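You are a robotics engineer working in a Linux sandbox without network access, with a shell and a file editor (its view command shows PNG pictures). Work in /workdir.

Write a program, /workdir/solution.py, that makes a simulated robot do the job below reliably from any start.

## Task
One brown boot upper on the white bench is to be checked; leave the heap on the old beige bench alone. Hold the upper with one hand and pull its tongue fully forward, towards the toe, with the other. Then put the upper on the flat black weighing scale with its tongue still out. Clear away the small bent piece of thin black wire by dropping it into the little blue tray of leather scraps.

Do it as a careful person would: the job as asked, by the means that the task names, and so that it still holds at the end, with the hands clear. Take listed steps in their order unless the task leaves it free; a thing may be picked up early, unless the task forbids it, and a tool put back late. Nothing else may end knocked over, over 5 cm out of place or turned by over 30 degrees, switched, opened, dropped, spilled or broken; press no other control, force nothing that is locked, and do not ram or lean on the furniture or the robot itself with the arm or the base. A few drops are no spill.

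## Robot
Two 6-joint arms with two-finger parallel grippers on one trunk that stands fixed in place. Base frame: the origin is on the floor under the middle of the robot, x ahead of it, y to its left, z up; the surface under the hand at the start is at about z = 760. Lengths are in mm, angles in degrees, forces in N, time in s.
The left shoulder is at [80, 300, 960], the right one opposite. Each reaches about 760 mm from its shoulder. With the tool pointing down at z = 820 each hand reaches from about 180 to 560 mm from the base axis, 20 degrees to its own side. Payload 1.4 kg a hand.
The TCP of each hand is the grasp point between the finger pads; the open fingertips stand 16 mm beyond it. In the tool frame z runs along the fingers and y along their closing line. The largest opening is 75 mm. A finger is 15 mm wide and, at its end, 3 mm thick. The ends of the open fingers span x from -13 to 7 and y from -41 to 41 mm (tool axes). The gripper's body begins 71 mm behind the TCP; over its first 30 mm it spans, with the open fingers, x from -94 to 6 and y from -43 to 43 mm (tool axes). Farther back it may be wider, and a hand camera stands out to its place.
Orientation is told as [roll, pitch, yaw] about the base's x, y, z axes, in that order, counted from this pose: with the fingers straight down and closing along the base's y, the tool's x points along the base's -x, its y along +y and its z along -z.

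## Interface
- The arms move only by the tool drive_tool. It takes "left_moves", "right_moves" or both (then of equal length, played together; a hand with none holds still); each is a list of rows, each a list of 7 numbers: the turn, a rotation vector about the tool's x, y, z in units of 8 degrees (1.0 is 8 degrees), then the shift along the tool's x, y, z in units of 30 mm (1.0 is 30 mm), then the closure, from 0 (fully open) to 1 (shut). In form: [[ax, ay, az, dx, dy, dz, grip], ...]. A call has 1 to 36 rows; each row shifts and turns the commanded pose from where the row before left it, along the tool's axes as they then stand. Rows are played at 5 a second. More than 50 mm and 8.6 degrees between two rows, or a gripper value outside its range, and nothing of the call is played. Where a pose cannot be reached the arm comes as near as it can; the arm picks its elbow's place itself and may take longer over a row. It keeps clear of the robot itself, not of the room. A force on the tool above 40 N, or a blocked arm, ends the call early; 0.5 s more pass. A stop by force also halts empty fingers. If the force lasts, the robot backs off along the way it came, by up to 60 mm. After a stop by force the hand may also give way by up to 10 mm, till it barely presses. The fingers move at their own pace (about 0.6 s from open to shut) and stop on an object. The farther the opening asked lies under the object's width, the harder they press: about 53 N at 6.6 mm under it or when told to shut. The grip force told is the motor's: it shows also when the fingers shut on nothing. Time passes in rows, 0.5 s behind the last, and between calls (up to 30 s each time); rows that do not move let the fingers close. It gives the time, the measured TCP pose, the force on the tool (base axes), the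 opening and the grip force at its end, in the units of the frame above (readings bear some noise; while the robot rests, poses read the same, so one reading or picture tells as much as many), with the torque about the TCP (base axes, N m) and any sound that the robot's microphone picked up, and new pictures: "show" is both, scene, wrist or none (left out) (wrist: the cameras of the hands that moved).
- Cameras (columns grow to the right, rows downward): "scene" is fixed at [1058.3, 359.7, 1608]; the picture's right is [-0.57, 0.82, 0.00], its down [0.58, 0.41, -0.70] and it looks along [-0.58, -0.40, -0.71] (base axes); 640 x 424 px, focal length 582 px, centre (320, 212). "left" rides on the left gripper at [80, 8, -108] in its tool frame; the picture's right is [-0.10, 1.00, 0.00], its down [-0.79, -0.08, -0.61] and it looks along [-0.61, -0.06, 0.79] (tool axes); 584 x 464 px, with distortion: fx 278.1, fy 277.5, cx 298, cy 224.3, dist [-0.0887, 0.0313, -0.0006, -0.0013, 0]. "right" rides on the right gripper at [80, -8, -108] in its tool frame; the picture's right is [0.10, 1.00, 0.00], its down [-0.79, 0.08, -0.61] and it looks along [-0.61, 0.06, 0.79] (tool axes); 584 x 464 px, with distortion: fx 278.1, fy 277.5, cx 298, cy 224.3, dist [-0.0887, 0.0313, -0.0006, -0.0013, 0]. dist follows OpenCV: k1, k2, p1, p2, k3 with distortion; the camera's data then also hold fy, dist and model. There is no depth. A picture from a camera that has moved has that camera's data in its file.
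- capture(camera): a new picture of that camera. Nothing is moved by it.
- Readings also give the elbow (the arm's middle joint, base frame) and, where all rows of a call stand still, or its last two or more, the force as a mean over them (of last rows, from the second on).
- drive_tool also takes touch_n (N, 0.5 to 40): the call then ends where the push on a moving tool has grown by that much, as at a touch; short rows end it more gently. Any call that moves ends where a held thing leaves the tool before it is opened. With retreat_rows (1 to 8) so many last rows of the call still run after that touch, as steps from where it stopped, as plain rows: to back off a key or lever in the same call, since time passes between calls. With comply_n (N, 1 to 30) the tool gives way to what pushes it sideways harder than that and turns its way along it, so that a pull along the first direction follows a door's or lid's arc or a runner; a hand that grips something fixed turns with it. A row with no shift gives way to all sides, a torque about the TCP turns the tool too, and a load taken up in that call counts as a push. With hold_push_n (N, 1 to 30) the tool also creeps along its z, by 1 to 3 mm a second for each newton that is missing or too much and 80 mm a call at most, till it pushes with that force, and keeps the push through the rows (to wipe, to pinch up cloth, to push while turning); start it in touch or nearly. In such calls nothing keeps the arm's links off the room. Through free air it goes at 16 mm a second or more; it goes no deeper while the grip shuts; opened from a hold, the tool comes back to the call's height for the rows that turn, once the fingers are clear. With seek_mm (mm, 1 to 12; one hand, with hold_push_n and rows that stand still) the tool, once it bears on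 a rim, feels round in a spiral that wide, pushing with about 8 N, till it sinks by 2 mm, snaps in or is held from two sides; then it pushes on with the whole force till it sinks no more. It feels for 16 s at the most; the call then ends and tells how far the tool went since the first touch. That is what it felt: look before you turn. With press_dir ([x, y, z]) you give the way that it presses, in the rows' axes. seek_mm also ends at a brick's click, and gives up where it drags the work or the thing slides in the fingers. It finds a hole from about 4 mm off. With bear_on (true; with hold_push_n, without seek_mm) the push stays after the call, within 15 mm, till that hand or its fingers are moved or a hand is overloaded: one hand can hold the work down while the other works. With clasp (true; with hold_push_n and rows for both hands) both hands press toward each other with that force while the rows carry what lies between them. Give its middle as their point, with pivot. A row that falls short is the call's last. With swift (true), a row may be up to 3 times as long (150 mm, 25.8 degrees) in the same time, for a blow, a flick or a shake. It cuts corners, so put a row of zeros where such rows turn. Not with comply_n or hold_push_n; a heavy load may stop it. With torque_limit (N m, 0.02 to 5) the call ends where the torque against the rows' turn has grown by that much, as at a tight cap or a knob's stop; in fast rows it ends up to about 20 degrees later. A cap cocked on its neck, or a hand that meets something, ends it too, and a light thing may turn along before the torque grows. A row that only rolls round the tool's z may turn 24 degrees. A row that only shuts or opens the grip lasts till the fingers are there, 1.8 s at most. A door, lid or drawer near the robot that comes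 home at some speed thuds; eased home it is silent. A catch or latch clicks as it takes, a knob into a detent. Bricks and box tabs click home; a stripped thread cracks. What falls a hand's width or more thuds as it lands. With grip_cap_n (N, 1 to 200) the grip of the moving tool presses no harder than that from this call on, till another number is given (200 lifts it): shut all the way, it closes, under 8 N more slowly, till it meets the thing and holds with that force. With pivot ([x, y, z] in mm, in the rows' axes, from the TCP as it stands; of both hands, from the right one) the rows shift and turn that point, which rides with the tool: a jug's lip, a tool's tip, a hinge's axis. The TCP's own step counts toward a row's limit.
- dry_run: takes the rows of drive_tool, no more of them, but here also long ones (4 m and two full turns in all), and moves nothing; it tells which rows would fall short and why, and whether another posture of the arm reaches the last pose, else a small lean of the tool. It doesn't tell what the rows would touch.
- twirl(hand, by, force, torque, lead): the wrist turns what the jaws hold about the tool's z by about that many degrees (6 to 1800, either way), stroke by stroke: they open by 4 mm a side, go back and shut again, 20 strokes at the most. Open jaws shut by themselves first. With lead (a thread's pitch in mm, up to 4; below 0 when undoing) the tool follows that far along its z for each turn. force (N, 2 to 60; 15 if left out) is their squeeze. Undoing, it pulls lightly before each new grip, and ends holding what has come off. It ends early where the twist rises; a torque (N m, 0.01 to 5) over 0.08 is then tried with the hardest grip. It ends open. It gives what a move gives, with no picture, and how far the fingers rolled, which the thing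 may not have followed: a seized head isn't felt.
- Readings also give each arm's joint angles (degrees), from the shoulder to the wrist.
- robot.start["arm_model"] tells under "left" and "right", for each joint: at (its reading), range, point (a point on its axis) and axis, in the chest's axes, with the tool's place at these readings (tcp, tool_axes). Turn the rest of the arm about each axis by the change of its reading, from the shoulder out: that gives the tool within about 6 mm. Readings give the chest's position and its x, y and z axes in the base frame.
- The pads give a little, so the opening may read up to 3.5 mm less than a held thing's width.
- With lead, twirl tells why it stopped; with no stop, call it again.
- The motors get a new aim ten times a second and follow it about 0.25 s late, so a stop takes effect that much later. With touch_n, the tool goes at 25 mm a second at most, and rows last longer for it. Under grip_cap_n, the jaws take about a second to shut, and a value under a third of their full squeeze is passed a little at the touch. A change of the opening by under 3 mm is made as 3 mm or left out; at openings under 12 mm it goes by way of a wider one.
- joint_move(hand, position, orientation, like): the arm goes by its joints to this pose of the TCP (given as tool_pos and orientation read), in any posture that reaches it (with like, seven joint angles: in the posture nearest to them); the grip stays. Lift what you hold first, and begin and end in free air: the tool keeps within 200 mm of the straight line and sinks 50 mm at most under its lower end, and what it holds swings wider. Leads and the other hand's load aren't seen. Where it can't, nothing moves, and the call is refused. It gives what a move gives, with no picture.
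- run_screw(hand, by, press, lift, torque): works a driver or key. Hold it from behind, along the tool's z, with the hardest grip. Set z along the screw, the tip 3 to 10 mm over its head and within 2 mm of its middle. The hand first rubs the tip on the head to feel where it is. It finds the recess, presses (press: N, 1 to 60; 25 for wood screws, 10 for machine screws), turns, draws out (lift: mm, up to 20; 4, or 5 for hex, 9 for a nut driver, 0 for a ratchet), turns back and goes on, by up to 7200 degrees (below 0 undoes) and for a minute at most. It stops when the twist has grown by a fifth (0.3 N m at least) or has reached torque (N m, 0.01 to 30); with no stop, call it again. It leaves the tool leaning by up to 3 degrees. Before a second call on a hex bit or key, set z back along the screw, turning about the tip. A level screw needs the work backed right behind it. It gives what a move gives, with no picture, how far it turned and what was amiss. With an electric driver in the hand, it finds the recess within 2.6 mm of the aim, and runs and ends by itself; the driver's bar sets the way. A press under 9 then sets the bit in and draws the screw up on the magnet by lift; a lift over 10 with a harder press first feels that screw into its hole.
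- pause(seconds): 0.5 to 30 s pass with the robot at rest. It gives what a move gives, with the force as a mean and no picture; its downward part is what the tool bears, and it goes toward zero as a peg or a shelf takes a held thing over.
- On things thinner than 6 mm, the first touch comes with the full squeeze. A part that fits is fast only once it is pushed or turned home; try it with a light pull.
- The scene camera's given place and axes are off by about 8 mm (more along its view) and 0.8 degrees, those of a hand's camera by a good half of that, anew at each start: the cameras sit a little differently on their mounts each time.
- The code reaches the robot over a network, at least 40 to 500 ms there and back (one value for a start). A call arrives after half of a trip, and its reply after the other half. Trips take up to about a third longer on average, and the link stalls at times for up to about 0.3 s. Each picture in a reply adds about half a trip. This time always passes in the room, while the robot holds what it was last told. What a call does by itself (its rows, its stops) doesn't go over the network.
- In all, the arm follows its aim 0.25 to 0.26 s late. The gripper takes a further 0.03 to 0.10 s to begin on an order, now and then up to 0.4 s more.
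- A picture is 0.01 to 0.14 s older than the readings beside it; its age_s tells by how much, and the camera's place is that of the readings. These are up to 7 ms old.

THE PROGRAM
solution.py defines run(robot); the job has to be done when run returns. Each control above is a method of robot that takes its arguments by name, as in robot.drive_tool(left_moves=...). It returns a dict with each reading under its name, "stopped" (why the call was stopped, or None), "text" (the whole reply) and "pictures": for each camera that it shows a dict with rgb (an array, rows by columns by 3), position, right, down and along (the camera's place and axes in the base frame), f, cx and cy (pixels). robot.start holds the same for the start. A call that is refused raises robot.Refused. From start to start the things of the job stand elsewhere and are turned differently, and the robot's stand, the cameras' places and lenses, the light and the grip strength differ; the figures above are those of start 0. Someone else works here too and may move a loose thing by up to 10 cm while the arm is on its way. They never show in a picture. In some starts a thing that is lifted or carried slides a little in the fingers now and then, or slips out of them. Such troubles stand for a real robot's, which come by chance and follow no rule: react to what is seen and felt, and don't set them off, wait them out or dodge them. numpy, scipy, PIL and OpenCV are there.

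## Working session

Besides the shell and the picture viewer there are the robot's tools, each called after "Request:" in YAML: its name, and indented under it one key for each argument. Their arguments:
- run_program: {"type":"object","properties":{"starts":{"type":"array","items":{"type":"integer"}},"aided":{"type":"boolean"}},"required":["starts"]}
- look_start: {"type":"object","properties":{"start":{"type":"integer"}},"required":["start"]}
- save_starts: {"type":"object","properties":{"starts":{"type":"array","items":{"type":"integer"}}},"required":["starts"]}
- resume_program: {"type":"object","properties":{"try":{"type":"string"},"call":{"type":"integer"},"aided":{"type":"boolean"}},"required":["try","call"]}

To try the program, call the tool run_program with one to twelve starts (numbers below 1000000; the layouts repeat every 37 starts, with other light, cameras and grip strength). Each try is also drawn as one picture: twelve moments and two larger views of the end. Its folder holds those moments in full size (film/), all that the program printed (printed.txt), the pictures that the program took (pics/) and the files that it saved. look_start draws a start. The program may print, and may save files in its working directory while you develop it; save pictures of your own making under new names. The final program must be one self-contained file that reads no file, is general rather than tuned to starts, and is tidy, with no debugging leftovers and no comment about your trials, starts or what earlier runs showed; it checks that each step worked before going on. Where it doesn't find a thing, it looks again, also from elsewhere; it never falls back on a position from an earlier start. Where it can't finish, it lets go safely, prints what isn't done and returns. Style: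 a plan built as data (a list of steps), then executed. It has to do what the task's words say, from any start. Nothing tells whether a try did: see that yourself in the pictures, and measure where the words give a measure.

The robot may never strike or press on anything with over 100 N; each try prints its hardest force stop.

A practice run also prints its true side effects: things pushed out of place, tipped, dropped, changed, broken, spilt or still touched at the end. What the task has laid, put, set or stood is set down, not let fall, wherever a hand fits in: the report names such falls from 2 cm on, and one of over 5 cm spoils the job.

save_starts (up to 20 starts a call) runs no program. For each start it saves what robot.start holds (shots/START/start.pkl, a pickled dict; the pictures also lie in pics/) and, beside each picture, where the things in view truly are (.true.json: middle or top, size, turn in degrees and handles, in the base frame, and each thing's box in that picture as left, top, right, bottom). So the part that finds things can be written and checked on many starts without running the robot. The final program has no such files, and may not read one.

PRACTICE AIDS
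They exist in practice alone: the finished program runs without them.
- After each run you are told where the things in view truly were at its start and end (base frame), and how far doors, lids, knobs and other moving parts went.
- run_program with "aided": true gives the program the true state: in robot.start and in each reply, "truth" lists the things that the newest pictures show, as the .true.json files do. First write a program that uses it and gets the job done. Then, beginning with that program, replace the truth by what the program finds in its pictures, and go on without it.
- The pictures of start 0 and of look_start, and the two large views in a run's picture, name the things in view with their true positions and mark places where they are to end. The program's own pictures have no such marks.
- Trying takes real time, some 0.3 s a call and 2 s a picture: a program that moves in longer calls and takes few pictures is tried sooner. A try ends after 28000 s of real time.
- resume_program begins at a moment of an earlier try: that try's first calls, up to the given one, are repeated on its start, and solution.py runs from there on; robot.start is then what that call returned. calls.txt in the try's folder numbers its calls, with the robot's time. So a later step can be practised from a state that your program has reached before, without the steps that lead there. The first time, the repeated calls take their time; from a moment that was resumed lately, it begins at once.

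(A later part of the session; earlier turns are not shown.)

```bash
cd /workdir; cat src/b_shapes.py
```

```text
# ----------------------------------------------------------------------------------------------
# The shapes of the things, each in its own frame with the origin on the surface it stands on
# ----------------------------------------------------------------------------------------------

LIGHT, DARK, BROWN, BLUE, GLOSSY, MIXED = range(6)
Mesh = namedtuple("Mesh", "quads colours")

# The upper, toe towards +x: six rings of 24 points from the welt up to the opening.
BOOT_RINGS = """
    137,7,31 130,30,30 110,48,25 81,52,21 49,52,18 17,50,18 -16,46,19 -49,42,18
    -77,43,18 -102,42,20 -122,35,19 -137,20,18 -142,0,19 -136,-21,19 -121,-36,21 -101,-43,20
    -77,-46,17 -50,-45,14 -18,-45,14 15,-49,14 47,-52,15 80,-48,18 109,-38,21 128,-16,27
    120,5,40 119,26,40 101,45,35 73,51,31 44,51,30 14,50,34 -17,46,40 -48,43,42
    -75,44,40 -100,44,38 -122,35,36 -134,19,36 -139,0,37 -135,-19,36 -121,-34,37 -100,-43,38
    -76,-47,40 -49,-46,40 -19,-46,36 11,-49,31 41,-52,28 70,-50,29 97,-37,34 118,-15,39
    112,4,48 106,23,47 87,38,44 64,45,42 37,44,45 10,47,53 -17,45,61 -44,43,65
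    -71,42,61 -97,39,55 -120,32,53 -132,18,53 -137,1,54 -133,-17,54 -120,-31,53 -99,-41,56
    -73,-45,61 -46,-44,64 -19,-45,60 8,-46,51 34,-48,45 60,-47,43 82,-33,45 101,-14,47
    91,2,50 86,17,48 72,29,48 52,38,52 30,38,58 6,39,67 -18,40,80 -42,42,88
    -69,38,84 -96,35,76 -118,29,71 -129,16,70 -138,1,74 -131,-14,73 -119,-28,74 -97,-36,77
    -71,-40,84 -44,-42,88 -19,-40,80 4,-41,67 27,-40,58 49,-41,55 68,-28,51 83,-12,49
    73,0,52 69,13,53 57,22,54 40,29,60 21,35,71 1,35,83 -18,37,101 -41,37,113
    -68,35,109 -95,32,98 -115,25,90 -127,14,90 -134,0,93 -129,-13,95 -118,-26,95 -97,-33,99
    -70,-35,108 -43,-39,112 -20,-36,101 0,-35,84 20,-36,72 39,-33,64 56,-24,57 67,-11,53
    55,-1,60 52,10,60 42,19,64 28,25,71 11,27,82 -6,29,99 -21,30,124 -41,32,138
    -67,32,133 -92,30,115 -110,22,107 -123,12,109 -128,-1,111 -126,-14,111 -114,-23,109 -96,-29,116
    -70,-31,130 -43,-33,134 -21,-32,121 -4,-29,98 13,-27,84 30,-25,73 44,-20,64 52,-12,61
"""
# Its black panels, as outlines in the cells of its mesh (round, up).
BOOT_PANELS = (
    "0,0 0,9 14,9 21,1 27,0",
    "143,0 143,9 129,8 122,2 101,1 101,0",
    "32,0 42,0 45,6 51,8 59,10 65,16 68,16 71,20 70,22 55,23 55,27 89,27 85,23 74,22 73,19 83,11"
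    " 89,9 95,9 99,6 101,0",
    "45,6 36,15 32,21 32,24 28,27 33,27 33,23 35,21 35,19 42,13 51,8",
    "95,9 101,12 108,18 112,27 115,27 107,14 99,6",
)
# Its tongue when upright: six rows of five points from the root to the tip.
TONGUE_ROWS = """
    47,-19,59 49,-11,60 50,-2,60 49,8,59 46,19,56
    20,-27,68 26,-15,73 28,-1,74 27,13,72 21,27,67
    -6,-36,89 7,-19,92 12,-1,93 9,17,92 -3,34,89
    -22,-44,115 -4,-22,115 2,0,115 -4,21,116 -19,39,116
    -29,-49,144 -10,-23,144 -4,1,143 -10,24,145 -28,45,145
    -24,-41,166 -12,-19,171 -8,1,169 -11,22,172 -23,42,167
"""
TONGUE_ROOT = np.array([40.6, 0.0, 62.0])
TONGUE_TRAVEL = 75.0
SCALE_HEIGHT, TRAY_HEIGHT = 18.0, 35.0
# The corners of the wire, and the directions in which it can face the bench.
WIRE_CORNERS = "-29,-20,-5 -26,0,-9 -7,5,6 15,9,14 22,2,-9 24,-16,-5"
WIRE_RESTS = ((0, 0, -1), (-0.04, 0.95, -0.3), (0.05, -0.6, 0.8))


def table(text):
    return np.array([point.split(",") for point in text.split()], float)


def hinge(angle):
    """The tongue's pose in the boot's frame."""
    return about(TONGUE_ROOT, rot("y", angle))


def smooth(points, count, axis, closed=False):
    """So many equal steps of a spline through a net of points."""
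    if closed:
        points = np.concatenate([points, points.take([0], axis)], axis)
    knots = np.linspace(0, count, points.shape[axis])
    spline = CubicSpline(knots, points, axis, "periodic" if closed else "natural")
    return spline(np.arange(count + 1))


def skin(net, colours):
    """The mesh over a net of points."""
    quads = np.stack([net[:-1, :-1], net[:-1, 1:], net[1:, 1:], net[1:, :-1]], 2)
    return Mesh(quads.reshape(-1, 4, 3), np.broadcast_to(colours, quads.shape[:2]).ravel())


def merged(meshes):
    return Mesh(*map(np.concatenate, zip(*meshes)))


def outline(length, width, radius, height):
    """A closed, rounded rectangle."""
    corners = []
    for k, (sx, sy) in enumerate(((1, 1), (-1, 1), (-1, -1), (1, -1))):
        centre = [sx * (length / 2 - radius), sy * (width / 2 - radius), height]
        corners.append(centre + radius * rot("z", 90 * k + np.arange(0, 91, 30))[..., 0])
    sides = [np.linspace(a[-1], b[0], 7)[1:-1] for a, b in zip(corners, np.roll(corners, -1, 0))]
    return np.concatenate([*(part for pair in zip(corners, sides) for part in pair), corners[0][:1]])


def boot_meshes():
    net = smooth(smooth(table(BOOT_RINGS).reshape(6, 24, 3), 28, 0), 144, 1, closed=True)
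    inside = [net[-1] * [1, k, 1] - [0, 0, depth] for k, depth in ((0.85, 0), (0.7, 12), (0, 25))]
    colours = np.full((31, 144), BROWN, np.uint8)
    colours[28:] = DARK
    for panel in BOOT_PANELS:
        cv2.fillPoly(colours, [table(panel).astype(np.int32)], DARK)
    body = skin(np.concatenate([net, inside]), colours)

    net = smooth(smooth(table(TONGUE_ROWS).reshape(6, 5, 3), 24, 0), 18, 1)
    padding = np.zeros_like(net)
    padding[1:-1, 1:-1] = 3.5 * unit(np.cross(*np.gradient(net, axis=(1, 0))))[1:-1, 1:-1]
    front, back = np.full((24, 18), BROWN), np.full((24, 18), DARK)
    front[16:, 5:12], back[:4] = DARK, MIXED
    return body, merged([skin(net + padding, front), skin((net - padding)[:, ::-1], back)])


def scale_mesh():
    top = [outline(220 * k, 170 * k, 16 * k, SCALE_HEIGHT) for k in np.linspace(1, 0, 8)]
    foot = [outline(190, 145, 14, 1), outline(190, 145, 14, 12), outline(220, 170, 16, 13)]
    return skin(np.array(foot + top), GLOSSY)


def tray_mesh():
    rings = ((88, 118, 10, 0), (89, 119, 10, 18), (90, 120, 11, 35), (85, 115, 9, 35),
             (84, 114, 8, 18), (84, 114, 8, 3), (70, 104, 6, 3), (35, 52, 3, 3), (0, 0, 0, 3))
    colours = np.array([BLUE] * 6 + [MIXED] * 2)[:, None]
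    return skin(np.array([outline(*ring) for ring in rings]), colours)


def halo(length, width, height):
    """The band of bare bench that is seen round a thing."""
    return skin(np.array([outline(length + k, width + k, 20, height) for k in (70, 45, 20)]), LIGHT)


def wire_points(rest):
    """Points along the wire, lying in one of its ways, with its middle over the origin."""
    corners = table(WIRE_CORNERS)
    corners = Rotation.align_vectors([(0, 0, -1)], [rest])[0].apply(corners)
    corners[:, 2] += 1.5 - corners[:, 2].min()
    return np.concatenate([np.linspace(a, b, 9)[1:] for a, b in zip(corners, corners[1:])])
```

```bash
cd /workdir; cat src/c_vision.py
```

```text
# ----------------------------------------------------------------------------------------------
# Seeing
#
# A guess about a thing is ten numbers: its x, y and yaw, the angle of its tongue if it has one,
# and the bias of the hand that looks at it (a shift, then a turn about the TCP).
# ----------------------------------------------------------------------------------------------

WORK_AREA = np.array([[280, -420], [950, 420]])
# What a pixel's being light, dark, brown, blue or dim says for each colour of a mesh.
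EVIDENCE = np.array([[0, -0.5, -0.5, -1, -0.5],
                     [-1, 0.6, 0, -1, 0],
                     [-1, 0, 1, -1, 0],
                     [-1, -0.5, 0, 1, 0],
                     [-0.3, -0.3, -1, -1, 1],
                     [-0.2, 0, 1.5, 0.3, 0]], np.float32)
# The ways in which a hand's camera may sit off its given place, and what it sees of a finger.
MOUNT_ERRORS = box(np.arange(-11, 12), np.arange(-11, 12), np.arange(-14, 15, 2))
FINGER_OUTLINE = "-29,0,-19 -17.4,0,1 3,0,17 5,3,17 6,5.4,1 6,9.6,-19"
Sight = namedtuple("Sight", "thing guess quality")


def in_work_area(points):
    return ((points[..., :2] > WORK_AREA[0]) & (points[..., :2] < WORK_AREA[1])).all(-1)


def sample(image, pixels):
    """Interpolated values of an image at a 2-d array of pixels; zero outside it."""
    return cv2.remap(image, np.clip(pixels, -9, 9999).astype(np.float32), None, cv2.INTER_LINEAR)


class View:
    """One picture, sorted into colours, with the robot's own parts masked."""

    def __init__(self, picture, camera, readings, mount_error=(0, 0, 0)):
        self.given = pose(np.c_[picture["right"], picture["down"], picture["along"]],
                          picture["position"])
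        self.frame = self.given @ pose(np.eye(3), mount_error)
        self.focal = np.array([picture["f"], picture.get("fy", picture["f"])], np.float32)
        self.centre = np.array([picture["cx"], picture["cy"]], np.float32)
        self.lens = np.array(picture.get("dist", np.zeros(5)), np.float32)
        self.pivot = (read_tool(readings, camera) if camera in SIDE else self.frame)[:3, 3]
        self.size = picture["rgb"].shape[:2]
        self.blurred = {}
        robot = np.any([self.silhouette(hull, 4 if hand == camera else 12) for hand in SIDE
                        for hull in arm_hulls(readings, hand, with_links=hand != camera)], axis=0)
        self.rgb = self.balanced(picture["rgb"], robot)
        red, blue = self.rgb[..., 0], self.rgb[..., 2]
        warmth = (red - blue) / (red + blue + 0.06)
        brown, blue = ramp(warmth, 0.07, 0.2), ramp(-warmth, 0.15, 0.27)
        grey, level = 1 - brown - blue, self.rgb.mean(2)
        dark, dim = grey * ramp(level, 0.46, 0.3), grey * ramp(level, 0.92, 0.35)
        self.free = (~robot | (grey < 0.1)).astype(np.float32)
        self.colours = np.dstack([grey - dark, dark, brown, blue, dim]) * self.free[..., None]

    def silhouette(self, cloud, slack):
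        """The mask of a convex cloud of points, grown by some slack."""
        cloud = (cloud[:, None] + slack * np.r_[np.eye(3), -np.eye(3)]).reshape(-1, 3)
        points, mask = place(inv(self.frame), cloud), np.zeros(self.size, np.uint8)
        if points[:, 2].max() > 20:
            cv2.fillConvexPoly(mask, cv2.convexHull(self.pixels(points).astype(np.int32)), 1)
        return mask > 0

    def without(self, cloud):
        """The same view with something else masked too."""
        view, kept = copy.copy(self), ~self.silhouette(cloud, 8)
        view.free, view.colours, view.blurred = self.free * kept, self.colours * kept[..., None], {}
        return view

    def balanced(self, rgb, robot):
        """The picture scaled so that the lit bench is white."""
        rgb = cv2.GaussianBlur(rgb.astype(np.float32), (0, 0), 0.6)
        rows, columns = grid(*(np.arange(0, n, 6) for n in self.size))
        bench = in_work_area(self.on_level(vector(columns, rows), BENCH)) & ~robot[rows, columns]
        values = rgb[rows, columns][bench if bench.sum() > 50 else slice(None)]
        values = values[np.argsort(values.sum(1))]
        return rgb / (np.median(values[int(0.7 * len(values)):int(0.95 * len(values))], 0) + 1)

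    def camera(self, bias):
        return about(self.pivot, spin(bias[..., 3:]), bias[..., :3]) @ self.frame

    def pixels(self, points):
        """Where points of the camera's frame show."""
        flat = points[..., :2] / np.maximum(points[..., 2:], 10)
        r2 = np.minimum(flat[..., :1]**2 + flat[..., 1:]**2, 3)
        return flat * (1 + r2 * (self.lens[0] + r2 * self.lens[1])) * self.focal + self.centre

    def rays(self, pixels):
        """The points at depth 1 of the camera's frame that show at these pixels."""
        flat = (pixels - self.centre) / self.focal
        for _ in range(6):
            flat = flat + (pixels - self.pixels(np.c_[flat, np.ones(len(flat))] * 100)) / self.focal
        return np.c_[flat, np.ones(len(flat))]

    def on_level(self, pixels, height):
        rays, eye = self.rays(pixels) @ self.frame[:3, :3].T, self.frame[:3, 3]
        return eye + rays * (height - eye[2]) / np.minimum(rays[:, 2:], -1e-3)

    def finger_votes(self, tool, width):
        """For each of MOUNT_ERRORS, how well the open fingers' outline then fits the picture."""
        corners = table(FINGER_OUTLINE) + [0, width / 2, 0]
        line = np.concatenate([np.linspace(a, b, 6)[:-1] for a, b in zip(corners, corners[1:])])
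        points = place(inv(self.given) @ tool, np.array([line, line[::-1] * [1, -1, 1]]))
        out = (unit(np.gradient(self.pixels(points), axis=1))[..., ::-1] * [2, -2]).reshape(-1, 2)
        pixels, level = self.pixels(points.reshape(-1, 3) - MOUNT_ERRORS[:, None]), self.rgb.mean(2)
        step = sample(level, pixels + out) - sample(level, pixels - out)
        return np.sqrt(np.minimum(np.maximum(step, -0.3 * step), 0.4)).mean(1)

    def clutter(self):
        """The places of the work area where something other than bare bench shows."""
        rows, columns = np.nonzero((self.free > 0) & ((self.colours[..., LIGHT] < 0.2)
                                   | (self.rgb[..., 0] - self.rgb[..., 1] > 0.1)))
        spots = self.on_level(vector(columns, rows), BENCH)[:, :2]
        return np.unique(spots[in_work_area(spots)].round(-1), axis=0)

    def map(self, name, blur):
        """The evidence for a mesh colour, or for thin dark lines, blurred by so many pixels."""
        blur = 2**np.round(np.log2(max(blur, 0.5)))
        if (name, blur) not in self.blurred:
            image = self.lines() if name == "lines" else self.colours @ EVIDENCE[name]
            self.blurred[name, blur] = cv2.GaussianBlur(image, (0, 0), blur)
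        return self.blurred[name, blur]

    def lines(self):
        """How much darker each pixel is than the bare bench on both sides, a wire's width away."""
        if "lines" not in self.blurred:
            size = 3 + 2 * round(2.2 * self.focal[0] / max(1.2 * (self.frame[2, 3] - BENCH), 150))
            ground = cv2.morphologyEx(self.rgb, cv2.MORPH_CLOSE, np.ones((size, size)))
            level = ground.mean(2) + 0.01
            darker = (1 - (self.rgb + 0.01) / (ground + 0.01)).min(2)
            darker -= cv2.morphologyEx(darker, cv2.MORPH_OPEN, np.ones((size - 1, size - 1)))
            bare = (level > 0.3) & (np.ptp(ground, axis=2) < 0.2 * level) & (self.free > 0)
            bare = cv2.morphologyEx(bare.astype(np.uint8), cv2.MORPH_OPEN, np.ones((15, 15)))
            thin = np.maximum(darker - 0.03, 0) * cv2.erode(bare, np.ones((3, 3)))
            self.blurred["lines"] = thin / (0.5 + 14 * cv2.GaussianBlur(thin, (0, 0), 1.5 * size))
        return self.blurred["lines"]


class Solid:
    """A thing that is known by its coloured surface."""

    size, leaders, rounds = 200, 6, 7

    def __init__(self, meshes, colour, height, period, around=None):
        self.meshes, self.colour, self.height, self.period = meshes, colour, height, period
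        self.patches = []
        for part, mesh in [*enumerate(meshes), *([(0, around)] if around else [])]:
            stride = 1 + 4 * (len(mesh.quads) > 500) + 6 * (len(mesh.quads) > 2000)
            quads, colours = mesh.quads[::stride], mesh.colours[::stride]
            areas = stride * np.cross(quads[:, 2] - quads[:, 0], quads[:, 3] - quads[:, 1]) / 2
            self.patches += [(part, c, quads[colours == c].mean(1), areas[colours == c])
                             for c in np.unique(colours)]

    def parts(self, view, guess, level):
        """The poses of its parts in the camera's frame."""
        x, y, yaw, angle = np.moveaxis(guess[..., :4], -1, 0)
        body = inv(view.camera(guess[..., 4:])) @ planar(x, y, yaw, level)
        return [body] + [body @ hinge(angle) for _ in self.meshes[1:]]

    def hints(self, view):
        return view.colours[..., self.colour] > 0.7

    def score(self, view, guesses, level, blur):
        """The evidence inside its silhouette, in square pixels, for each guess."""
        total, parts = 0, self.parts(view, guesses, level)
        for part, colour, centres, areas in self.patches:
            eye = inv(parts[part])[:, :3, 3]
            facing = np.maximum(eye @ areas.T - (centres * areas).sum(1), 0).astype(np.float32)
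            points = place(parts[part].astype(np.float32), centres.astype(np.float32))
            weight = facing * (points[..., 2] > 30) / np.einsum("ijk,ijk->ij", points, points)**1.5
            total = total + (weight * sample(view.map(colour, blur), view.pixels(points))).sum(1)
        return total * view.focal[0]**2

    def edges(self, view, parts):
        """The visible colour borders: pixels, normals, colours inside and outside, 3-d points."""
        quads = np.concatenate([place(p, mesh.quads) for p, mesh in zip(parts, self.meshes)])
        centres = quads.mean(1)
        normals = np.cross(quads[:, 2] - quads[:, 0], quads[:, 3] - quads[:, 1])
        drawn = ((normals * centres).sum(1) < 0) & (norm(quads[..., :2]) < 2 * quads[..., 2]).all(1)
        order = np.flatnonzero(drawn)[np.argsort(-norm(centres[drawn]))]
        faces = np.full((2 * view.size[0], 2 * view.size[1]), -1, np.int32)
        for index, corners in zip(order.tolist(), (32 * view.pixels(quads[order]) + 8).astype("i")):
            cv2.fillConvexPoly(faces, corners, index, 8, 4)
        colour = np.append(merged(self.meshes).colours, -1).astype(np.int8)
        depth = np.append(centres[:, 2], np.inf)

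        found = [np.zeros((0, 7))]
        for inner in set(colour.tolist()) & {DARK, BROWN, BLUE, GLOSSY}:
            region = (colour[faces] == inner).astype(np.uint8)
            for line in cv2.findContours(region, cv2.RETR_LIST, cv2.CHAIN_APPROX_NONE)[0]:
                if len(line) < 20:
                    continue
                line = ndimage.gaussian_filter1d(line[:, 0].astype(float), 4, 0, mode="wrap")
                out = unit(np.roll(line, -4, 0) - np.roll(line, 4, 0))[::6, ::-1] * [-1, 1]
                across = line[::6] + np.multiply.outer([-5, -3, 3, 5], out)
                face = ndimage.map_coordinates(faces, across.T[::-1], order=0, cval=-1).T
                outer = colour[face[2]]
                clean = (colour[face] == vector(inner, inner, outer, outer).T).all(0) & (outer < inner)
                front = np.where(depth[face[1]] <= depth[face[2]], face[1], face[2])
                found.append(np.c_[line[::6] / 2 - 0.25, out, 0 * outer + inner, outer, front][clean])
        found = np.concatenate(found)
        found = found[::len(found) // 700 + 1]
        inner, outer, face = found[:, 4:].astype(int).T
        points = view.rays(found[:, :2]) * depth[face, None]
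        return found[:, :2], found[:, 2:4], inner, outer, points, face >= len(self.meshes[0].quads)

    @staticmethod
    def match(view, pixels, normals, inner, outer, reach):
        """For each border: how far along its normal it lies in the picture, and how clearly."""
        steps, each = np.arange(-reach - 3, reach + 4), np.arange(len(pixels))
        track = pixels[:, None] + steps[:, None] * normals[:, None]
        colours, free = sample(view.colours, track), sample(view.free, track) > 0.99
        inside = colours[each, :, inner] * free
        outside = np.where(outer[:, None] < 0, 1 - inside, colours[each, :, outer]) * free
        window = np.array([0.25, 0.35, 0.4, 0, 0, 0, 0])
        clear = (ndimage.correlate1d(inside, window) * ndimage.correlate1d(outside, window[::-1]))
        best = 3 + np.argmax((clear * (1 - 0.35 * abs(steps) / reach))[:, 3:-3], 1)
        near = each[:, None], best[:, None] + np.arange(-2, 3)
        share = (inside[near] / (inside[near] + outside[near] + 1e-3)).sum(1)
        offset = steps[best] + np.clip(share - 2.5, -1.5, 1.5)
        return offset, clear[each, best], free[:, reach:reach + 7].all(1)

    def refine(self, view, guess, level, prior, doubt):
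        """Pull its borders onto the picture's. The quality is the share that comes to match."""
        for reach in (18, 10, 5, 3):
            parts = self.parts(view, guess, level)
            pixels, normals, inner, outer, points, hinged = self.edges(view, parts)
            if len(pixels) < 20:
                return Sight(self, guess, 0.0)
            offset, clear, free = self.match(view, pixels, normals, inner, outer, reach)
            trust = clear * (clear > 0.25) * free
            probes = self.parts(view, guess + 0.05 * np.eye(10), level)
            moved = np.where(hinged[:, None], place(probes[-1] @ inv(parts[-1]), points),
                             place(probes[0] @ inv(parts[0]), points))
            slope = ((view.pixels(moved) - view.pixels(points)) * normals).sum(2).T / 0.05
            step = np.zeros(10)
            for tolerance in np.geomspace(0.7 * reach, max(1, reach / 5), 6):
                miss = slope @ step - offset
                weight = trust / (1 + (miss / tolerance)**2)**2 / max(2, tolerance)**2 / 2
                step -= np.linalg.solve(slope.T @ (slope * weight[:, None]) + np.diag(doubt**-2.0),
                                        slope.T @ (weight * miss) + (guess + step - prior) / doubt**2)
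            guess = guess + step
        matched = (abs(slope @ step - offset) < 2) & (trust > 0)
        return Sight(self, guess, matched.sum() / (free.sum() + 20))


class Wire:
    """The bent wire, lying in one of its ways: known as a thin dark line."""

    size, leaders, rounds, height, period = 60, 18, 10, 10.0, 360

    def __init__(self, rest):
        self.points = wire_points(rest)

    @staticmethod
    def hints(view):
        return (view.lines() > 0.08) & (view.map(LIGHT, 8) > -0.2)

    def track(self, view, guesses, level):
        x, y, yaw = guesses[:, :3].T
        frames = inv(view.camera(guesses[:, 4:])) @ planar(x, y, yaw, level)
        return view.pixels(place(frames, self.points))

    def score(self, view, guesses, level, blur):
        """How dark its five stretches are, the palest counting most."""
        dark = np.sqrt(sample(view.map("lines", blur), self.track(view, guesses, level)))
        return dark.mean(1) + dark.reshape(-1, 5, 8).mean(2).min(1)

    def refine(self, view, guess, level, prior, doubt):
        """The quality is the share of it that is dark, times the share of the dark that it covers."""
        track = self.track(view, guess[None], level)
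        dark = sample(view.map("lines", 0), track)[0]
        line = cv2.polylines(np.zeros(view.size, np.uint8), track.round().astype("i"), False, 1)
        distance = cv2.distanceTransform(1 - line, cv2.DIST_L2, 3)
        energy = view.map("lines", 0)**2
        covered = energy[distance < 2.5].sum() / (energy[distance < 4 + line.sum() / 7].sum() + 1e-3)
        return Sight(self, guess, ramp(dark, 0.02, max(0.12, 0.6 * np.median(dark))).mean() * covered)


SHAPES = {
    "boot": [Solid(boot_meshes(), BROWN, 75.0, 360)],
    "scale": [Solid([scale_mesh()], GLOSSY, SCALE_HEIGHT, 180, halo(220, 170, SCALE_HEIGHT))],
    "tray": [Solid([tray_mesh()], BLUE, 20.0, 180, halo(90, 120, TRAY_HEIGHT))],
    "wire": [Wire(rest) for rest in WIRE_RESTS],
}


def best_fit(view, thing, starts, level, prior, doubt, chance):
    """Climb from the most promising of many first guesses and return the best sight."""
    distance = np.hypot(np.median(norm(starts[:, :2] - view.frame[:2, 3])), view.frame[2, 3] - level)
    grain = thing.size / 200 * view.focal[0] / distance

    def rate(guesses, blur):
        score = thing.score(view, guesses, level, blur * grain)
        return score - 0.004 * abs(score).max() * (((guesses - prior) / doubt)**2).sum(1)

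    def shortlist(guesses, blur, count):
        guesses, chosen = guesses[np.argsort(-rate(guesses, blur))], []
        while len(guesses) and len(chosen) < count:
            chosen.append(guesses[0])
            apart = guesses - guesses[0]
            turned = abs((apart[:, 2] + 35) % thing.period - 35) > 35
            guesses = guesses[(norm(apart[:, :2]) > 35) | turned]
        return np.array(chosen)

    leaders = shortlist(starts, 10, thing.leaders)
    steps = np.minimum(doubt, [thing.size / 10, thing.size / 10, 12, 12, 8, 8, 8, 2.5, 2.5, 2.5])
    spread = np.tile(np.diag(steps), (len(leaders), 1, 1))
    for blur in np.geomspace(8, 2, thing.rounds):
        tries = leaders[:, None] + chance.standard_normal((len(leaders), 120, len(spread[0]))) @ spread
        scores = rate(tries.reshape(-1, 10), blur).reshape(len(leaders), -1)
        elite = np.take_along_axis(tries, np.argsort(-scores)[:, :16, None], 1)
        change = np.concatenate([0.21 * (elite - leaders[:, None]), 0.5 * spread], 1)
        leaders, spread = elite.mean(1), np.linalg.qr(change, mode="r")
    finalists = shortlist(leaders, 2, thing.leaders // 2)
    return max((thing.refine(view, guess, level, prior, doubt) for guess in finalists),
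               key=lambda sight: sight.quality)


def search(view, name, level, prior, doubt, anywhere, chance):
    """The best sight of a thing, near the prior guess or anywhere in the work area."""
    sights = [Sight(None, prior, 0.0)]
    for thing in SHAPES[name]:
        count = 500 * thing.leaders
        starts = prior + doubt * chance.standard_normal((count, 10)) * chance.random((count, 1))
        if anywhere:
            spots = view.on_level(np.argwhere(thing.hints(view))[:, ::-1], level + thing.height)
            spots = np.unique(spots[in_work_area(spots), :2].round(-1), axis=0)
            if not len(spots):
                continue
            starts = np.tile(prior, (2 * count, 1))
            starts[:, :2] = chance.choice(spots, 2 * count) + chance.normal(0, 8, (2 * count, 2))
            starts[:, 2] = chance.uniform(-180, 180, 2 * count)
        sights.append(best_fit(view, thing, starts, level, prior, doubt, chance))
    return max(sights, key=lambda sight: sight.quality)
```

```bash
cd /workdir; cat src/d_planning.py
```

```text
# ----------------------------------------------------------------------------------------------
# Choosing grips and places
# ----------------------------------------------------------------------------------------------

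Grip = namedtuple("Grip", "hand tool")  # the tool's pose in the frame of what it takes
Obstacle = namedtuple("Obstacle", "points height")

# The left side wall from behind: this leaves the tongue free and reaches the scale.
HOLDS = [Grip("left", pose(aim(3, tilt), [-72, 31.5, 115])) for tilt in (60, 64, 56)]
# Either side wall with either hand, only to turn the upper.
TURNS = [Grip(hand, flip @ pose(aim(3, tilt, roll), [-70, 31.5, 116]) @ flip)
         for hand in SIDE for flip in (np.eye(4), MIRROR)
         for tilt, roll in ((25, 0), (38, 0), (50, 0), (-24, 180), (-12, 180), (0, 180))]
# The tongue from its right edge.
PULLS = [Grip("right", pose(aim(75, tilt), [-8, -15, 152])) for tilt in (70, 62, 78)]
# A shut right hand against the flank of an upper whose toe points at the robot.
FLANKS = [pose(rot("z", 184) @ rot("x", 40) @ aim(0, tilt), [x, 50, 24])
          @ pose(np.eye(3), [0, 0, -14]) for x, tilt in ((50, 38), (60, 44), (75, 44), (90, 50))]
# Where the upper may be stood on the bench.
SPOTS = planar(*grid(np.arange(400, 661, 20), np.arange(-160, 161, 20), np.arange(-180, 180, 10)))
PARKED = {hand: pose(aim(0, 10), [280, 340 * side, 1010]) for hand, side in SIDE.items()}
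# Where the right hand looks from; the left hand looks from the mirrored poses.
LOOKOUTS = [pose(aim(heading, tilt), place_) for heading, tilt, place_ in (
    (10, 25, [320, -170, 1030]), (30, 10, [400, -20, 1040]), (0, 35, [500, -230, 1020]))]

FINGERTIP, PINCH_POINT = np.array([4.0, 0.0, 17.0]), np.array([-3.0, 0.0, 3.0])
HAND_BULK = np.r_[PALM, CAMERA_BODY, box((-60, 6), (-30, 30), (-40,))]
STAND_OFF, TRAVEL_HEIGHT, LIFT = 75.0, BENCH + 215, 32.0
TURN_ON_SCALE = -20.0  # keeps the heel off the tare button and the toe off the counter


def hover(tool):
    """Where a hand waits, higher than the upper, before it goes in to this pose."""
    tool = backed(tool, 110)
    return raised(tool, np.maximum(TRAVEL_HEIGHT - tool[..., 2, 3], 0))


def strain(margin):
    """The cost of a joint margin."""
    return np.where(margin < 2, np.inf, (np.maximum(15 - margin, 0) / 8)**2)


def grip_cost(grip, boot):
    tool = boot @ grip.tool
    return strain(ease(grip.hand, tool, hover(tool), raised(tool, 60)))


def pull_cost(grip, boot):
    swing = [boot @ hinge(angle) @ grip.tool for angle in (0, 40, TONGUE_TRAVEL + 6)]
    return strain(ease(grip.hand, *swing, hover(swing[0]), hover(swing[-1])))


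def cheapest(options, cost):
    """The option that costs least, the earlier ones preferred; None if none will do."""
    costs = [cost(option) + 0.1 * rank for rank, option in enumerate(options)]
    return options[np.argmin(costs)] if np.isfinite(min(costs)) else None


def clearance(points, boots):
    """The distance from the nearest of some points on the bench to each footprint of the upper."""
    if not len(points):
        return np.full(boots.shape[:-2], np.inf)
    spine = place(boots, box(np.linspace(-92, 90, 7), (0,), (0,)))[..., :2]
    return cKDTree(points[:, :2]).query(spine)[0].min(-1) - 57


def spot_cost(obstacles, clutter):
    """What it costs to stand the upper at each of SPOTS."""
    room = clearance(np.concatenate([o.points for o in obstacles]), SPOTS)
    cost = np.where(room < 10, np.inf, (np.maximum(50 - room, 0) / 15)**2)
    return cost + 1.5 * ramp(clearance(clutter, SPOTS), 20, -20)


def working_cost(boots):
    """The cost of pulling the tongue of an upper that stands so."""
    return np.min([pull_cost(grip, boots) for grip in PULLS], axis=0)


def carry_path(grip, start, end, obstacles):
    """The tool's poses to carry the upper, low but clear of things, to just above its end pose."""
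    turn = wrap(yaw_of(end) - yaw_of(start))
    share = np.linspace(0, 1, 16)
    for swing in (turn, turn - 360 * np.sign(turn)):
        first, last = (start @ grip.tool)[:3, 3], (end @ grip.tool)[:3, 3]
        tools = pose(rot("z", share * swing) @ (start @ grip.tool)[:3, :3],
                     first + share[:, None] * (last - first))
        boots = tools @ inv(grip.tool)
        floor = max([start[2, 3], end[2, 3]] + [BENCH + o.height for o in obstacles
                                                if clearance(o.points, boots).min() < 15])
        tools = raised(tools, floor + LIFT - boots[:, 2, 3])
        if ease(grip.hand, tools).min() > 1:
            return tools
    return None


def best_move(grips, boot, end_cost, obstacles):
    """The grip and the one of SPOTS to move the upper with and to, or None."""
    way = norm(SPOTS[:, :2, 3] - boot[:2, 3]) / 200 + abs(wrap(yaw_of(SPOTS) - yaw_of(boot))) / 120
    costs = np.array([grip_cost(g, boot) + grip_cost(g, SPOTS) + end_cost + way for g in grips])
    for g, s in zip(*np.unravel_index(np.argsort(costs, axis=None)[:200], costs.shape)):
        if np.isfinite(costs[g, s]) and carry_path(grips[g], boot, SPOTS[s], obstacles) is not None:
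            return grips[g], SPOTS[s]
    return None


def best_turn(boot, obstacles, clutter):
    """The next move that turns the upper towards where the left hand can hold it, or None."""
    grips = [grip for grip in TURNS if np.isfinite(grip_cost(grip, boot))]
    if not grips:
        return None
    standing = spot_cost(obstacles, clutter)
    to_go = standing + grip_cost(HOLDS[0], SPOTS) + np.minimum(working_cost(SPOTS), 2)
    again = [grip_cost(grip, SPOTS) for grip in TURNS]
    twice = standing + 6 + np.min([cost + (cost + to_go).min() for cost in again], axis=0)
    return best_move(grips, boot, np.minimum(to_go, twice), obstacles)


def flank_tools(flank, boot, room=0):
    """Both tools' poses at the flanks of the upper, with so much room on either side."""
    right = shifted(flank, [0, room, 0])
    return {"left": boot @ MIRROR @ right @ MIRROR, "right": boot @ right}


def flank_cost(flank, boot):
    return sum(strain(ease(hand, tool, hover(tool)))
               for room in (0, 25) for hand, tool in flank_tools(flank, boot, room).items())


def best_drag(boot, obstacles):
    """How to clasp the upper and how far to draw it to have it within reach, or None."""
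    flank = cheapest(FLANKS, lambda f: flank_cost(f, boot))
    if flank is None:
        return None
    shifts = box(np.arange(420, 561, 20) - boot[0, 3], np.arange(-80, 81, 20), (0,))
    ends, swept = shifted(boot, shifts), shifted(boot, np.linspace(0.2, 1, 5)[:, None, None] * shifts)
    room = clearance(np.concatenate([o.points for o in obstacles]), swept).min(0)
    costs = (np.min([grip_cost(grip, shifted(ends, [25, 0, 0])) for grip in TURNS], axis=0)
             + flank_cost(flank, ends) + (np.maximum(70 - room, 0) / 25)**2 + norm(shifts) / 100)
    return (flank, shifts[np.argmin(costs)]) if np.isfinite(costs.min()) else None


def scrape(tools, obstacles):
    """The cost of the hand's bulk coming close to the bench or to things on it."""
    bulk = place(tools, HAND_BULK)
    room = bulk[..., 2] - BENCH
    for obstacle in obstacles:
        beside = cKDTree(obstacle.points[:, :2]).query(bulk[..., :2])[0] - 10
        room = np.minimum(room, np.maximum(beside, bulk[..., 2] - BENCH - obstacle.height))
    return (np.maximum(25 - room.min(-1), 0) / 8)**2


def pinch_at(rotation, point):
    """The tool's pose with its pinch point over a point and its fingertip at that point's height."""
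    offset = rotation @ PINCH_POINT
    offset[..., 2] = (rotation @ FINGERTIP)[..., 2]
    return pose(rotation, point - offset)


def best_wire_grip(wire, middle, obstacles):
    """The right hand's grip across the middle of the wire, or None."""
    heading, tilt, roll = grid(np.arange(-90, 121, 10), np.arange(0, 51, 10), np.arange(-90, 91, 10))
    tools = pinch_at(aim(heading, tilt, roll), place(wire, middle[None])[0])
    closing = tools[:, :3, 1] @ wire[:3, :3]
    askew = np.degrees(np.arcsin(abs(closing @ unit(np.array([1, 0.15, 0])))))
    slope = np.degrees(np.arcsin(abs(closing[:, 2])))
    costs = (strain(ease("right", tools, hover(tools))) + scrape(tools, obstacles)
             + (askew / 12)**2 + (slope / 15)**2 + ((tilt - 15) / 25)**2)
    return Grip("right", inv(wire) @ tools[np.argmin(costs)]) if np.isfinite(costs.min()) else None


def best_drop(tray, obstacles):
    """The right tool's pose to let the wire go low over the tray, or None."""
    out = tray[:3, 3] - arm_base("right")
    heading = np.degrees(np.arctan2(out[1], out[0]))
    tilt, short, height = grid(np.arange(10, 81, 5), np.arange(0, 31, 6), np.arange(34, 100, 6))
    points = tray[:3, 3] + vector(-short, 0, height) @ rot("z", heading).T
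    tools = pinch_at(aim(heading, tilt), points)
    costs = (strain(ease("right", tools, raised(tools, 40)) + 2) + scrape(tools, obstacles)
             + (short / 12)**2 + (height / 40)**2 + tilt / 100)
    return tools[np.argmin(costs)] if np.isfinite(costs.min()) else None
```

```bash
cd /workdir; cat dev/base.py; echo ------; cat dev/rig.py; echo -----; cat dev/e7.py
```

```text
import numpy as np, cv2, pickle, time
from scipy.spatial.transform import Rotation as Rot
R0=np.diag([-1.,1.,-1.])
SIDE={'left':1,'right':-1}
def rot(axis,deg):
    a=np.array({'x':(1,0,0),'y':(0,1,0),'z':(0,0,1)}[axis] if isinstance(axis,str) else axis,float)
    return Rot.from_rotvec(a/np.linalg.norm(a)*np.radians(deg)).as_matrix()
def pose(R,p):
    T=np.eye(4); T[:3,:3]=R; T[:3,3]=p; return T
def rpy2R(o): return Rot.from_euler('xyz',o,degrees=True).as_matrix()@R0
def R2rpy(R): return Rot.from_matrix(R@R0).as_euler('xyz',degrees=True)
def inv(T): return np.linalg.inv(T)
LO=np.array([-148,-88,14,-88,2,-118.]); HI=np.array([173,118,175,88,178,118.])
def ik(hand,T):
    """T (...,4,4) -> q (...,6), margin"""
    s=SIDE[hand]; R=T[...,:3,:3]; W=T[...,:3,3]-166.3*R[...,2]-44*R[...,0]
    dx=W[...,0]-60; dy=W[...,1]-300*s
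    psi=np.arctan2(dy,dx); c,n=np.cos(psi),np.sin(psi)
    M=R@R0
    m0=c[...,None]*M[...,0,:]+n[...,None]*M[...,1,:]; m1=-n[...,None]*M[...,0,:]+c[...,None]*M[...,1,:]; m2=M[...,2,:]
    a5=-np.arcsin(np.clip(m1[...,2],-1,1)); phi=np.arctan2(m0[...,2],m2[...,2]); a6=np.arctan2(m1[...,0],m1[...,1])
    r=np.hypot(dx,dy)-20+74*np.sin(phi); z=W[...,2]-960+74*np.cos(phi)
    d=np.hypot(r,z); L1,L2=264,252.24
    bend=np.arccos(np.clip((d*d-L1*L1-L2*L2)/(2*L1*L2),-1,1))
    q2=np.arctan2(r,z)-np.arctan2(L2*np.sin(bend),L1+L2*np.cos(bend))
    q3=np.degrees(bend)+13.76; q2=np.degrees(q2)
    q4=np.degrees(phi)-q2-(q3-90)+90
    q=np.stack([-s*np.degrees(psi),q2,q3,q4,90+s*np.degrees(a5),s*np.degrees(a6)],-1)
    m=np.minimum(q-LO,HI-q).min(-1)
    m=np.where(d>L1+L2,np.minimum(m,L1+L2-d),m)
    return q,m
def tool(r,h): return pose(rpy2R(r[h+'_orientation']),r[h+'_tool_pos'])
def cam_mount(h):
    s=SIDE[h]
    al=np.array([-0.6097,-0.0606*s,0.7903]); ri=np.array([-0.0989*s,0.9951,0]); dn=np.cross(al,ri)
    return pose(np.c_[ri,dn,al],[80,8*s,-108])
def cam_pose(p): return pose(np.c_[p['right'],p['down'],p['along']],p['position'])
def KD(p):
    return np.array([[p['f'],0,p['cx']],[0,p.get('fy',p['f']),p['cy']],[0,0,1.]]),np.array(p.get('dist',np.zeros(5)),float)
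def project(p,X,C=None):
    C=cam_pose(p) if C is None else C
    Y=(np.asarray(X,float)-C[:3,3])@C[:3,:3]
    x=Y[...,0]/Y[...,2]; y=Y[...,1]/Y[...,2]
    k1,k2,p1,p2,k3=p.get('dist',np.zeros(5)); r2=x*x+y*y; g=1+r2*(k1+r2*(k2+r2*k3))
    xd=x*g+2*p1*x*y+p2*(r2+2*x*x); yd=y*g+p1*(r2+2*y*y)+2*p2*x*y
    return np.stack([p['f']*xd+p['cx'],p.get('fy',p['f'])*yd+p['cy']],-1)
def rays(p,uv,C=None):
    C=cam_pose(p) if C is None else C
    K,D=KD(p); n=cv2.undistortPoints(np.asarray(uv,float).reshape(-1,1,2),K,D).reshape(-1,2)
    return np.c_[n,np.ones(len(n))]@C[:3,:3].T
def on_plane(p,uv,z,C=None):
    C=cam_pose(p) if C is None else C
    d=rays(p,uv,C); return C[:3,3]+d*((z-C[2,3])/d[:,2])[:,None]
def rows_between(A,B,g,step=30,turn=6,n=None):
    d=inv(A)@B; rv=Rot.from_matrix(d[:3,:3]).as_rotvec()
    n=n or int(max(1,np.ceil(np.linalg.norm(d[:3,3])/step),np.ceil(np.degrees(np.linalg.norm(rv))/turn)))
    P=[A@pose(Rot.from_rotvec(rv*k/n).as_matrix(),d[:3,3]*k/n) for k in range(n+1)]
    return rows_of(P,g)
def rows_of(P,g):
    out=[]
    for a,b in zip(P[:-1],P[1:]):
        d=inv(a)@b
        out.append([*(np.degrees(Rot.from_matrix(d[:3,:3]).as_rotvec())/8).tolist(),*(d[:3,3]/30).tolist(),float(g)])
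    return out
def aim(az,tilt,roll=0):
    "fingers tilted by tilt from straight down towards azimuth az"
    return rot('z',az)@rot('y',-tilt)@rot('z',roll)@R0
def brief(r,h):
    return f"t={r['time']:.1f} {h[0]} p={r[h+'_tool_pos']} o={r[h+'_orientation']} F={r[h+'_wrist_force']} M={r[h+'_ft_torque']} w={r[h+'_width']} g={r[h+'_grip_force']} stop={r['stopped']}"
def truth(r,name):
    t=r.get('truth')
    if isinstance(t,dict): t=t.get('things',t)
    c=[x for x in t if x['name']==name and (name!='boot upper' or x['centre'][1]>-500)]
    return c[0] if c else None
------
class Rig:
    def __init__(s,robot):
        s.robot=robot; s.r=robot.start; s.grip={h:1-s.r[h+'_width']/75 if s.r[h+'_grip_force']<5 else 1. for h in SIDE}; s.log=[]; s.tr={}; s.note(s.r)
    def note(s,r):
        for n in ('boot upper','boot tongue','bent wire tie','scrap tray','kitchen scale pan'):
            c=[x for x in r.get('truth') or [] if x['name']==n and x.get('centre',[0,0])[1]>-480]
            if c: s.tr[n]=c[0]
    def T(s,h): return tool(s.r,h)
    def jm(s,h,T):
        q,m=ik(h,T); q=q.tolist(); q.insert(2,0.)
        s.r=s.robot.joint_move(hand=h,position=T[:3,3].tolist(),orientation=R2rpy(T[:3,:3]).tolist(),like=q); return s.r
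    def path(s,h,P,tag='',step=25,turn=5,**kw):
        rows=[]; A=s.T(h)
        for B in P: rows+=rows_between(A,B,s.grip[h],step,turn); A=B
        for i in range(0,len(rows),36):
            s.r=s.robot.drive_tool(**{h+'_moves':rows[i:i+36]},**kw)
            if s.r['stopped']: break
        print(tag,'m=%.0f'%min(ik(h,B)[1] for B in P),brief(s.r,h))
    def shut(s,h,width,**kw):
        s.grip[h]=float(np.clip(1-width/75,0,1)); s.r=s.robot.drive_tool(**{h+'_moves':[[0]*6+[s.grip[h]]]*2},**kw); print('grip',brief(s.r,h))
    def snap(s,tag,*cams):
        for c in cams:
            r=s.robot.capture(camera=c); s.note(r)
            s.log.append(dict(tag=tag,h=c,pic=r['pictures'][c],truth=list(s.tr.values()),r={k:v for k,v in s.r.items() if k!='pictures'},az=0,el=0))
        b=s.tr['boot upper']; print('  ##',tag,b['centre'],b['yaw'],'tilt',b['tilt'],b['foot_top_z'],'tongue',s.tr['boot tongue']['now'])
        pickle.dump(s.log,open('log.pkl','wb'))
    def boot(s):
        b=s.tr['boot upper']; return pose(rot('z',b['yaw']),[*b['centre'][:2],760])
def shift(T,v): T=T.copy(); T[:3,3]+=v; return T
def back(T,d): return shift(T,-d*T[:3,2])
def hinge(a):
    p=np.array([40.6,0,62]); R=rot('y',a); return pose(R,p-R@p)
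def best_pull(h,B,tilts=(-60,-45,-30,-15,0,15,30,45,60),z=152):
    out=[]
    for t in tilts:
        for r in (0,180):
            c=pose(aim(90,t,r),[-8,-10*np.sin(np.radians(t)),z])
            out.append((min([float(ik(h,B@hinge(a)@c)[1]) for a in (0,25,50,80)]+[float(ik(h,back(B@c,80))[1])]),t,r,c))
    out.sort(key=lambda o:-o[0]); return out
def take(g,h,local,width=50,pre=120):
    for k in range(3):
        B=g.boot(); G=B@local
        if ik(h,G)[1]<2: print('unreachable',ik(h,G)); return False
        if k==0: g.jm(h,back(G,pre)); g.shut(h,width)
        else: g.path(h,[back(g.T(h),50),back(G,pre)])
        g.snap('pre',h,'scene'); g.path(h,[back(G,45)]); g.snap('near',h,'scene')
        if np.abs(g.boot()-B).max()<3: break
    g.path(h,[G],'down'); g.snap('at',h,'scene')
    g.shut(h,0); g.snap('held',h,'scene'); return True
-----
F=np.diag([1,-1,1,1.])
def flank(y,x=50,lean=40,tilt=38,toe=4):
    R=rot('z',180+toe)@rot('x',lean)@rot('y',-tilt)@R0
    return pose(R,np.array([x,y,28])-R@[0,0,14])
def both(g,T,tag,n=None,**kw):
    n=n or int(max(np.linalg.norm(T[h][:3,3]-g.T(h)[:3,3]) for h in T)/15)+1
    g.r=g.robot.drive_tool(**{h+'_moves':rows_between(g.T(h),T[h],g.grip[h],n=n) for h in T},**kw)
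    print(tag,[np.round(g.T(h)[:3,3]-T[h][:3,3]).tolist() for h in T],'gap %.0f'%np.linalg.norm(g.T('left')[:3,3]-g.T('right')[:3,3]),g.r['left_wrist_force'],g.r['right_wrist_force'],g.r['stopped'])
def run(robot):
    g=Rig(robot); g.snap('start','scene'); B=g.boot(); x0=B[0,3]
    def at(B,y,dz=0): return dict(left=shift(B@F@flank(y)@F,[0,0,dz]),right=shift(B@flank(y),[0,0,dz]))
    for h,T in at(B,80,110).items(): g.jm(h,shift(T,[-70,0,0])); g.shut(h,0)
    for k in range(3):
        both(g,{h:shift(T,[-30,0,0]) for h,T in at(B,75,75).items()},'pre'); g.snap('pre','scene','left','right'); B0,B=B,g.boot()
        if np.abs(B-B0).max()<3: break
    both(g,at(B,70),'beside'); both(g,at(B,70),'beside'); g.snap('beside','scene','left','right'); x=B[0,3]
    both(g,at(B,50),'in'); g.snap('in','scene')
    if False:
        for k in range(3):
            both(g,{h:shift(g.T(h),[0,-6*SIDE[h],0]) for h in SIDE},'squeeze')
        g.snap('in','scene')
        for k in range(4):
            both(g,{h:shift(g.T(h),[(460-x)/4,(-20-B[1,3])/4,0]) for h in SIDE},'drag'); g.snap('drag','scene')
    else:
        both(g,{h:g.T(h) for h in SIDE},'clasp',n=15,clasp=True,hold_push_n=6); g.snap('in','scene')
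        for k in range(2):
            both(g,{h:shift(g.T(h),[(460-x)/2,(-20-B[1,3])/2,0]) for h in SIDE},'drag',clasp=True,hold_push_n=6); g.snap('drag','scene')
    both(g,{h:shift(g.T(h),[0,60*SIDE[h],5]) for h in SIDE},'out'); g.snap('out','scene')
```

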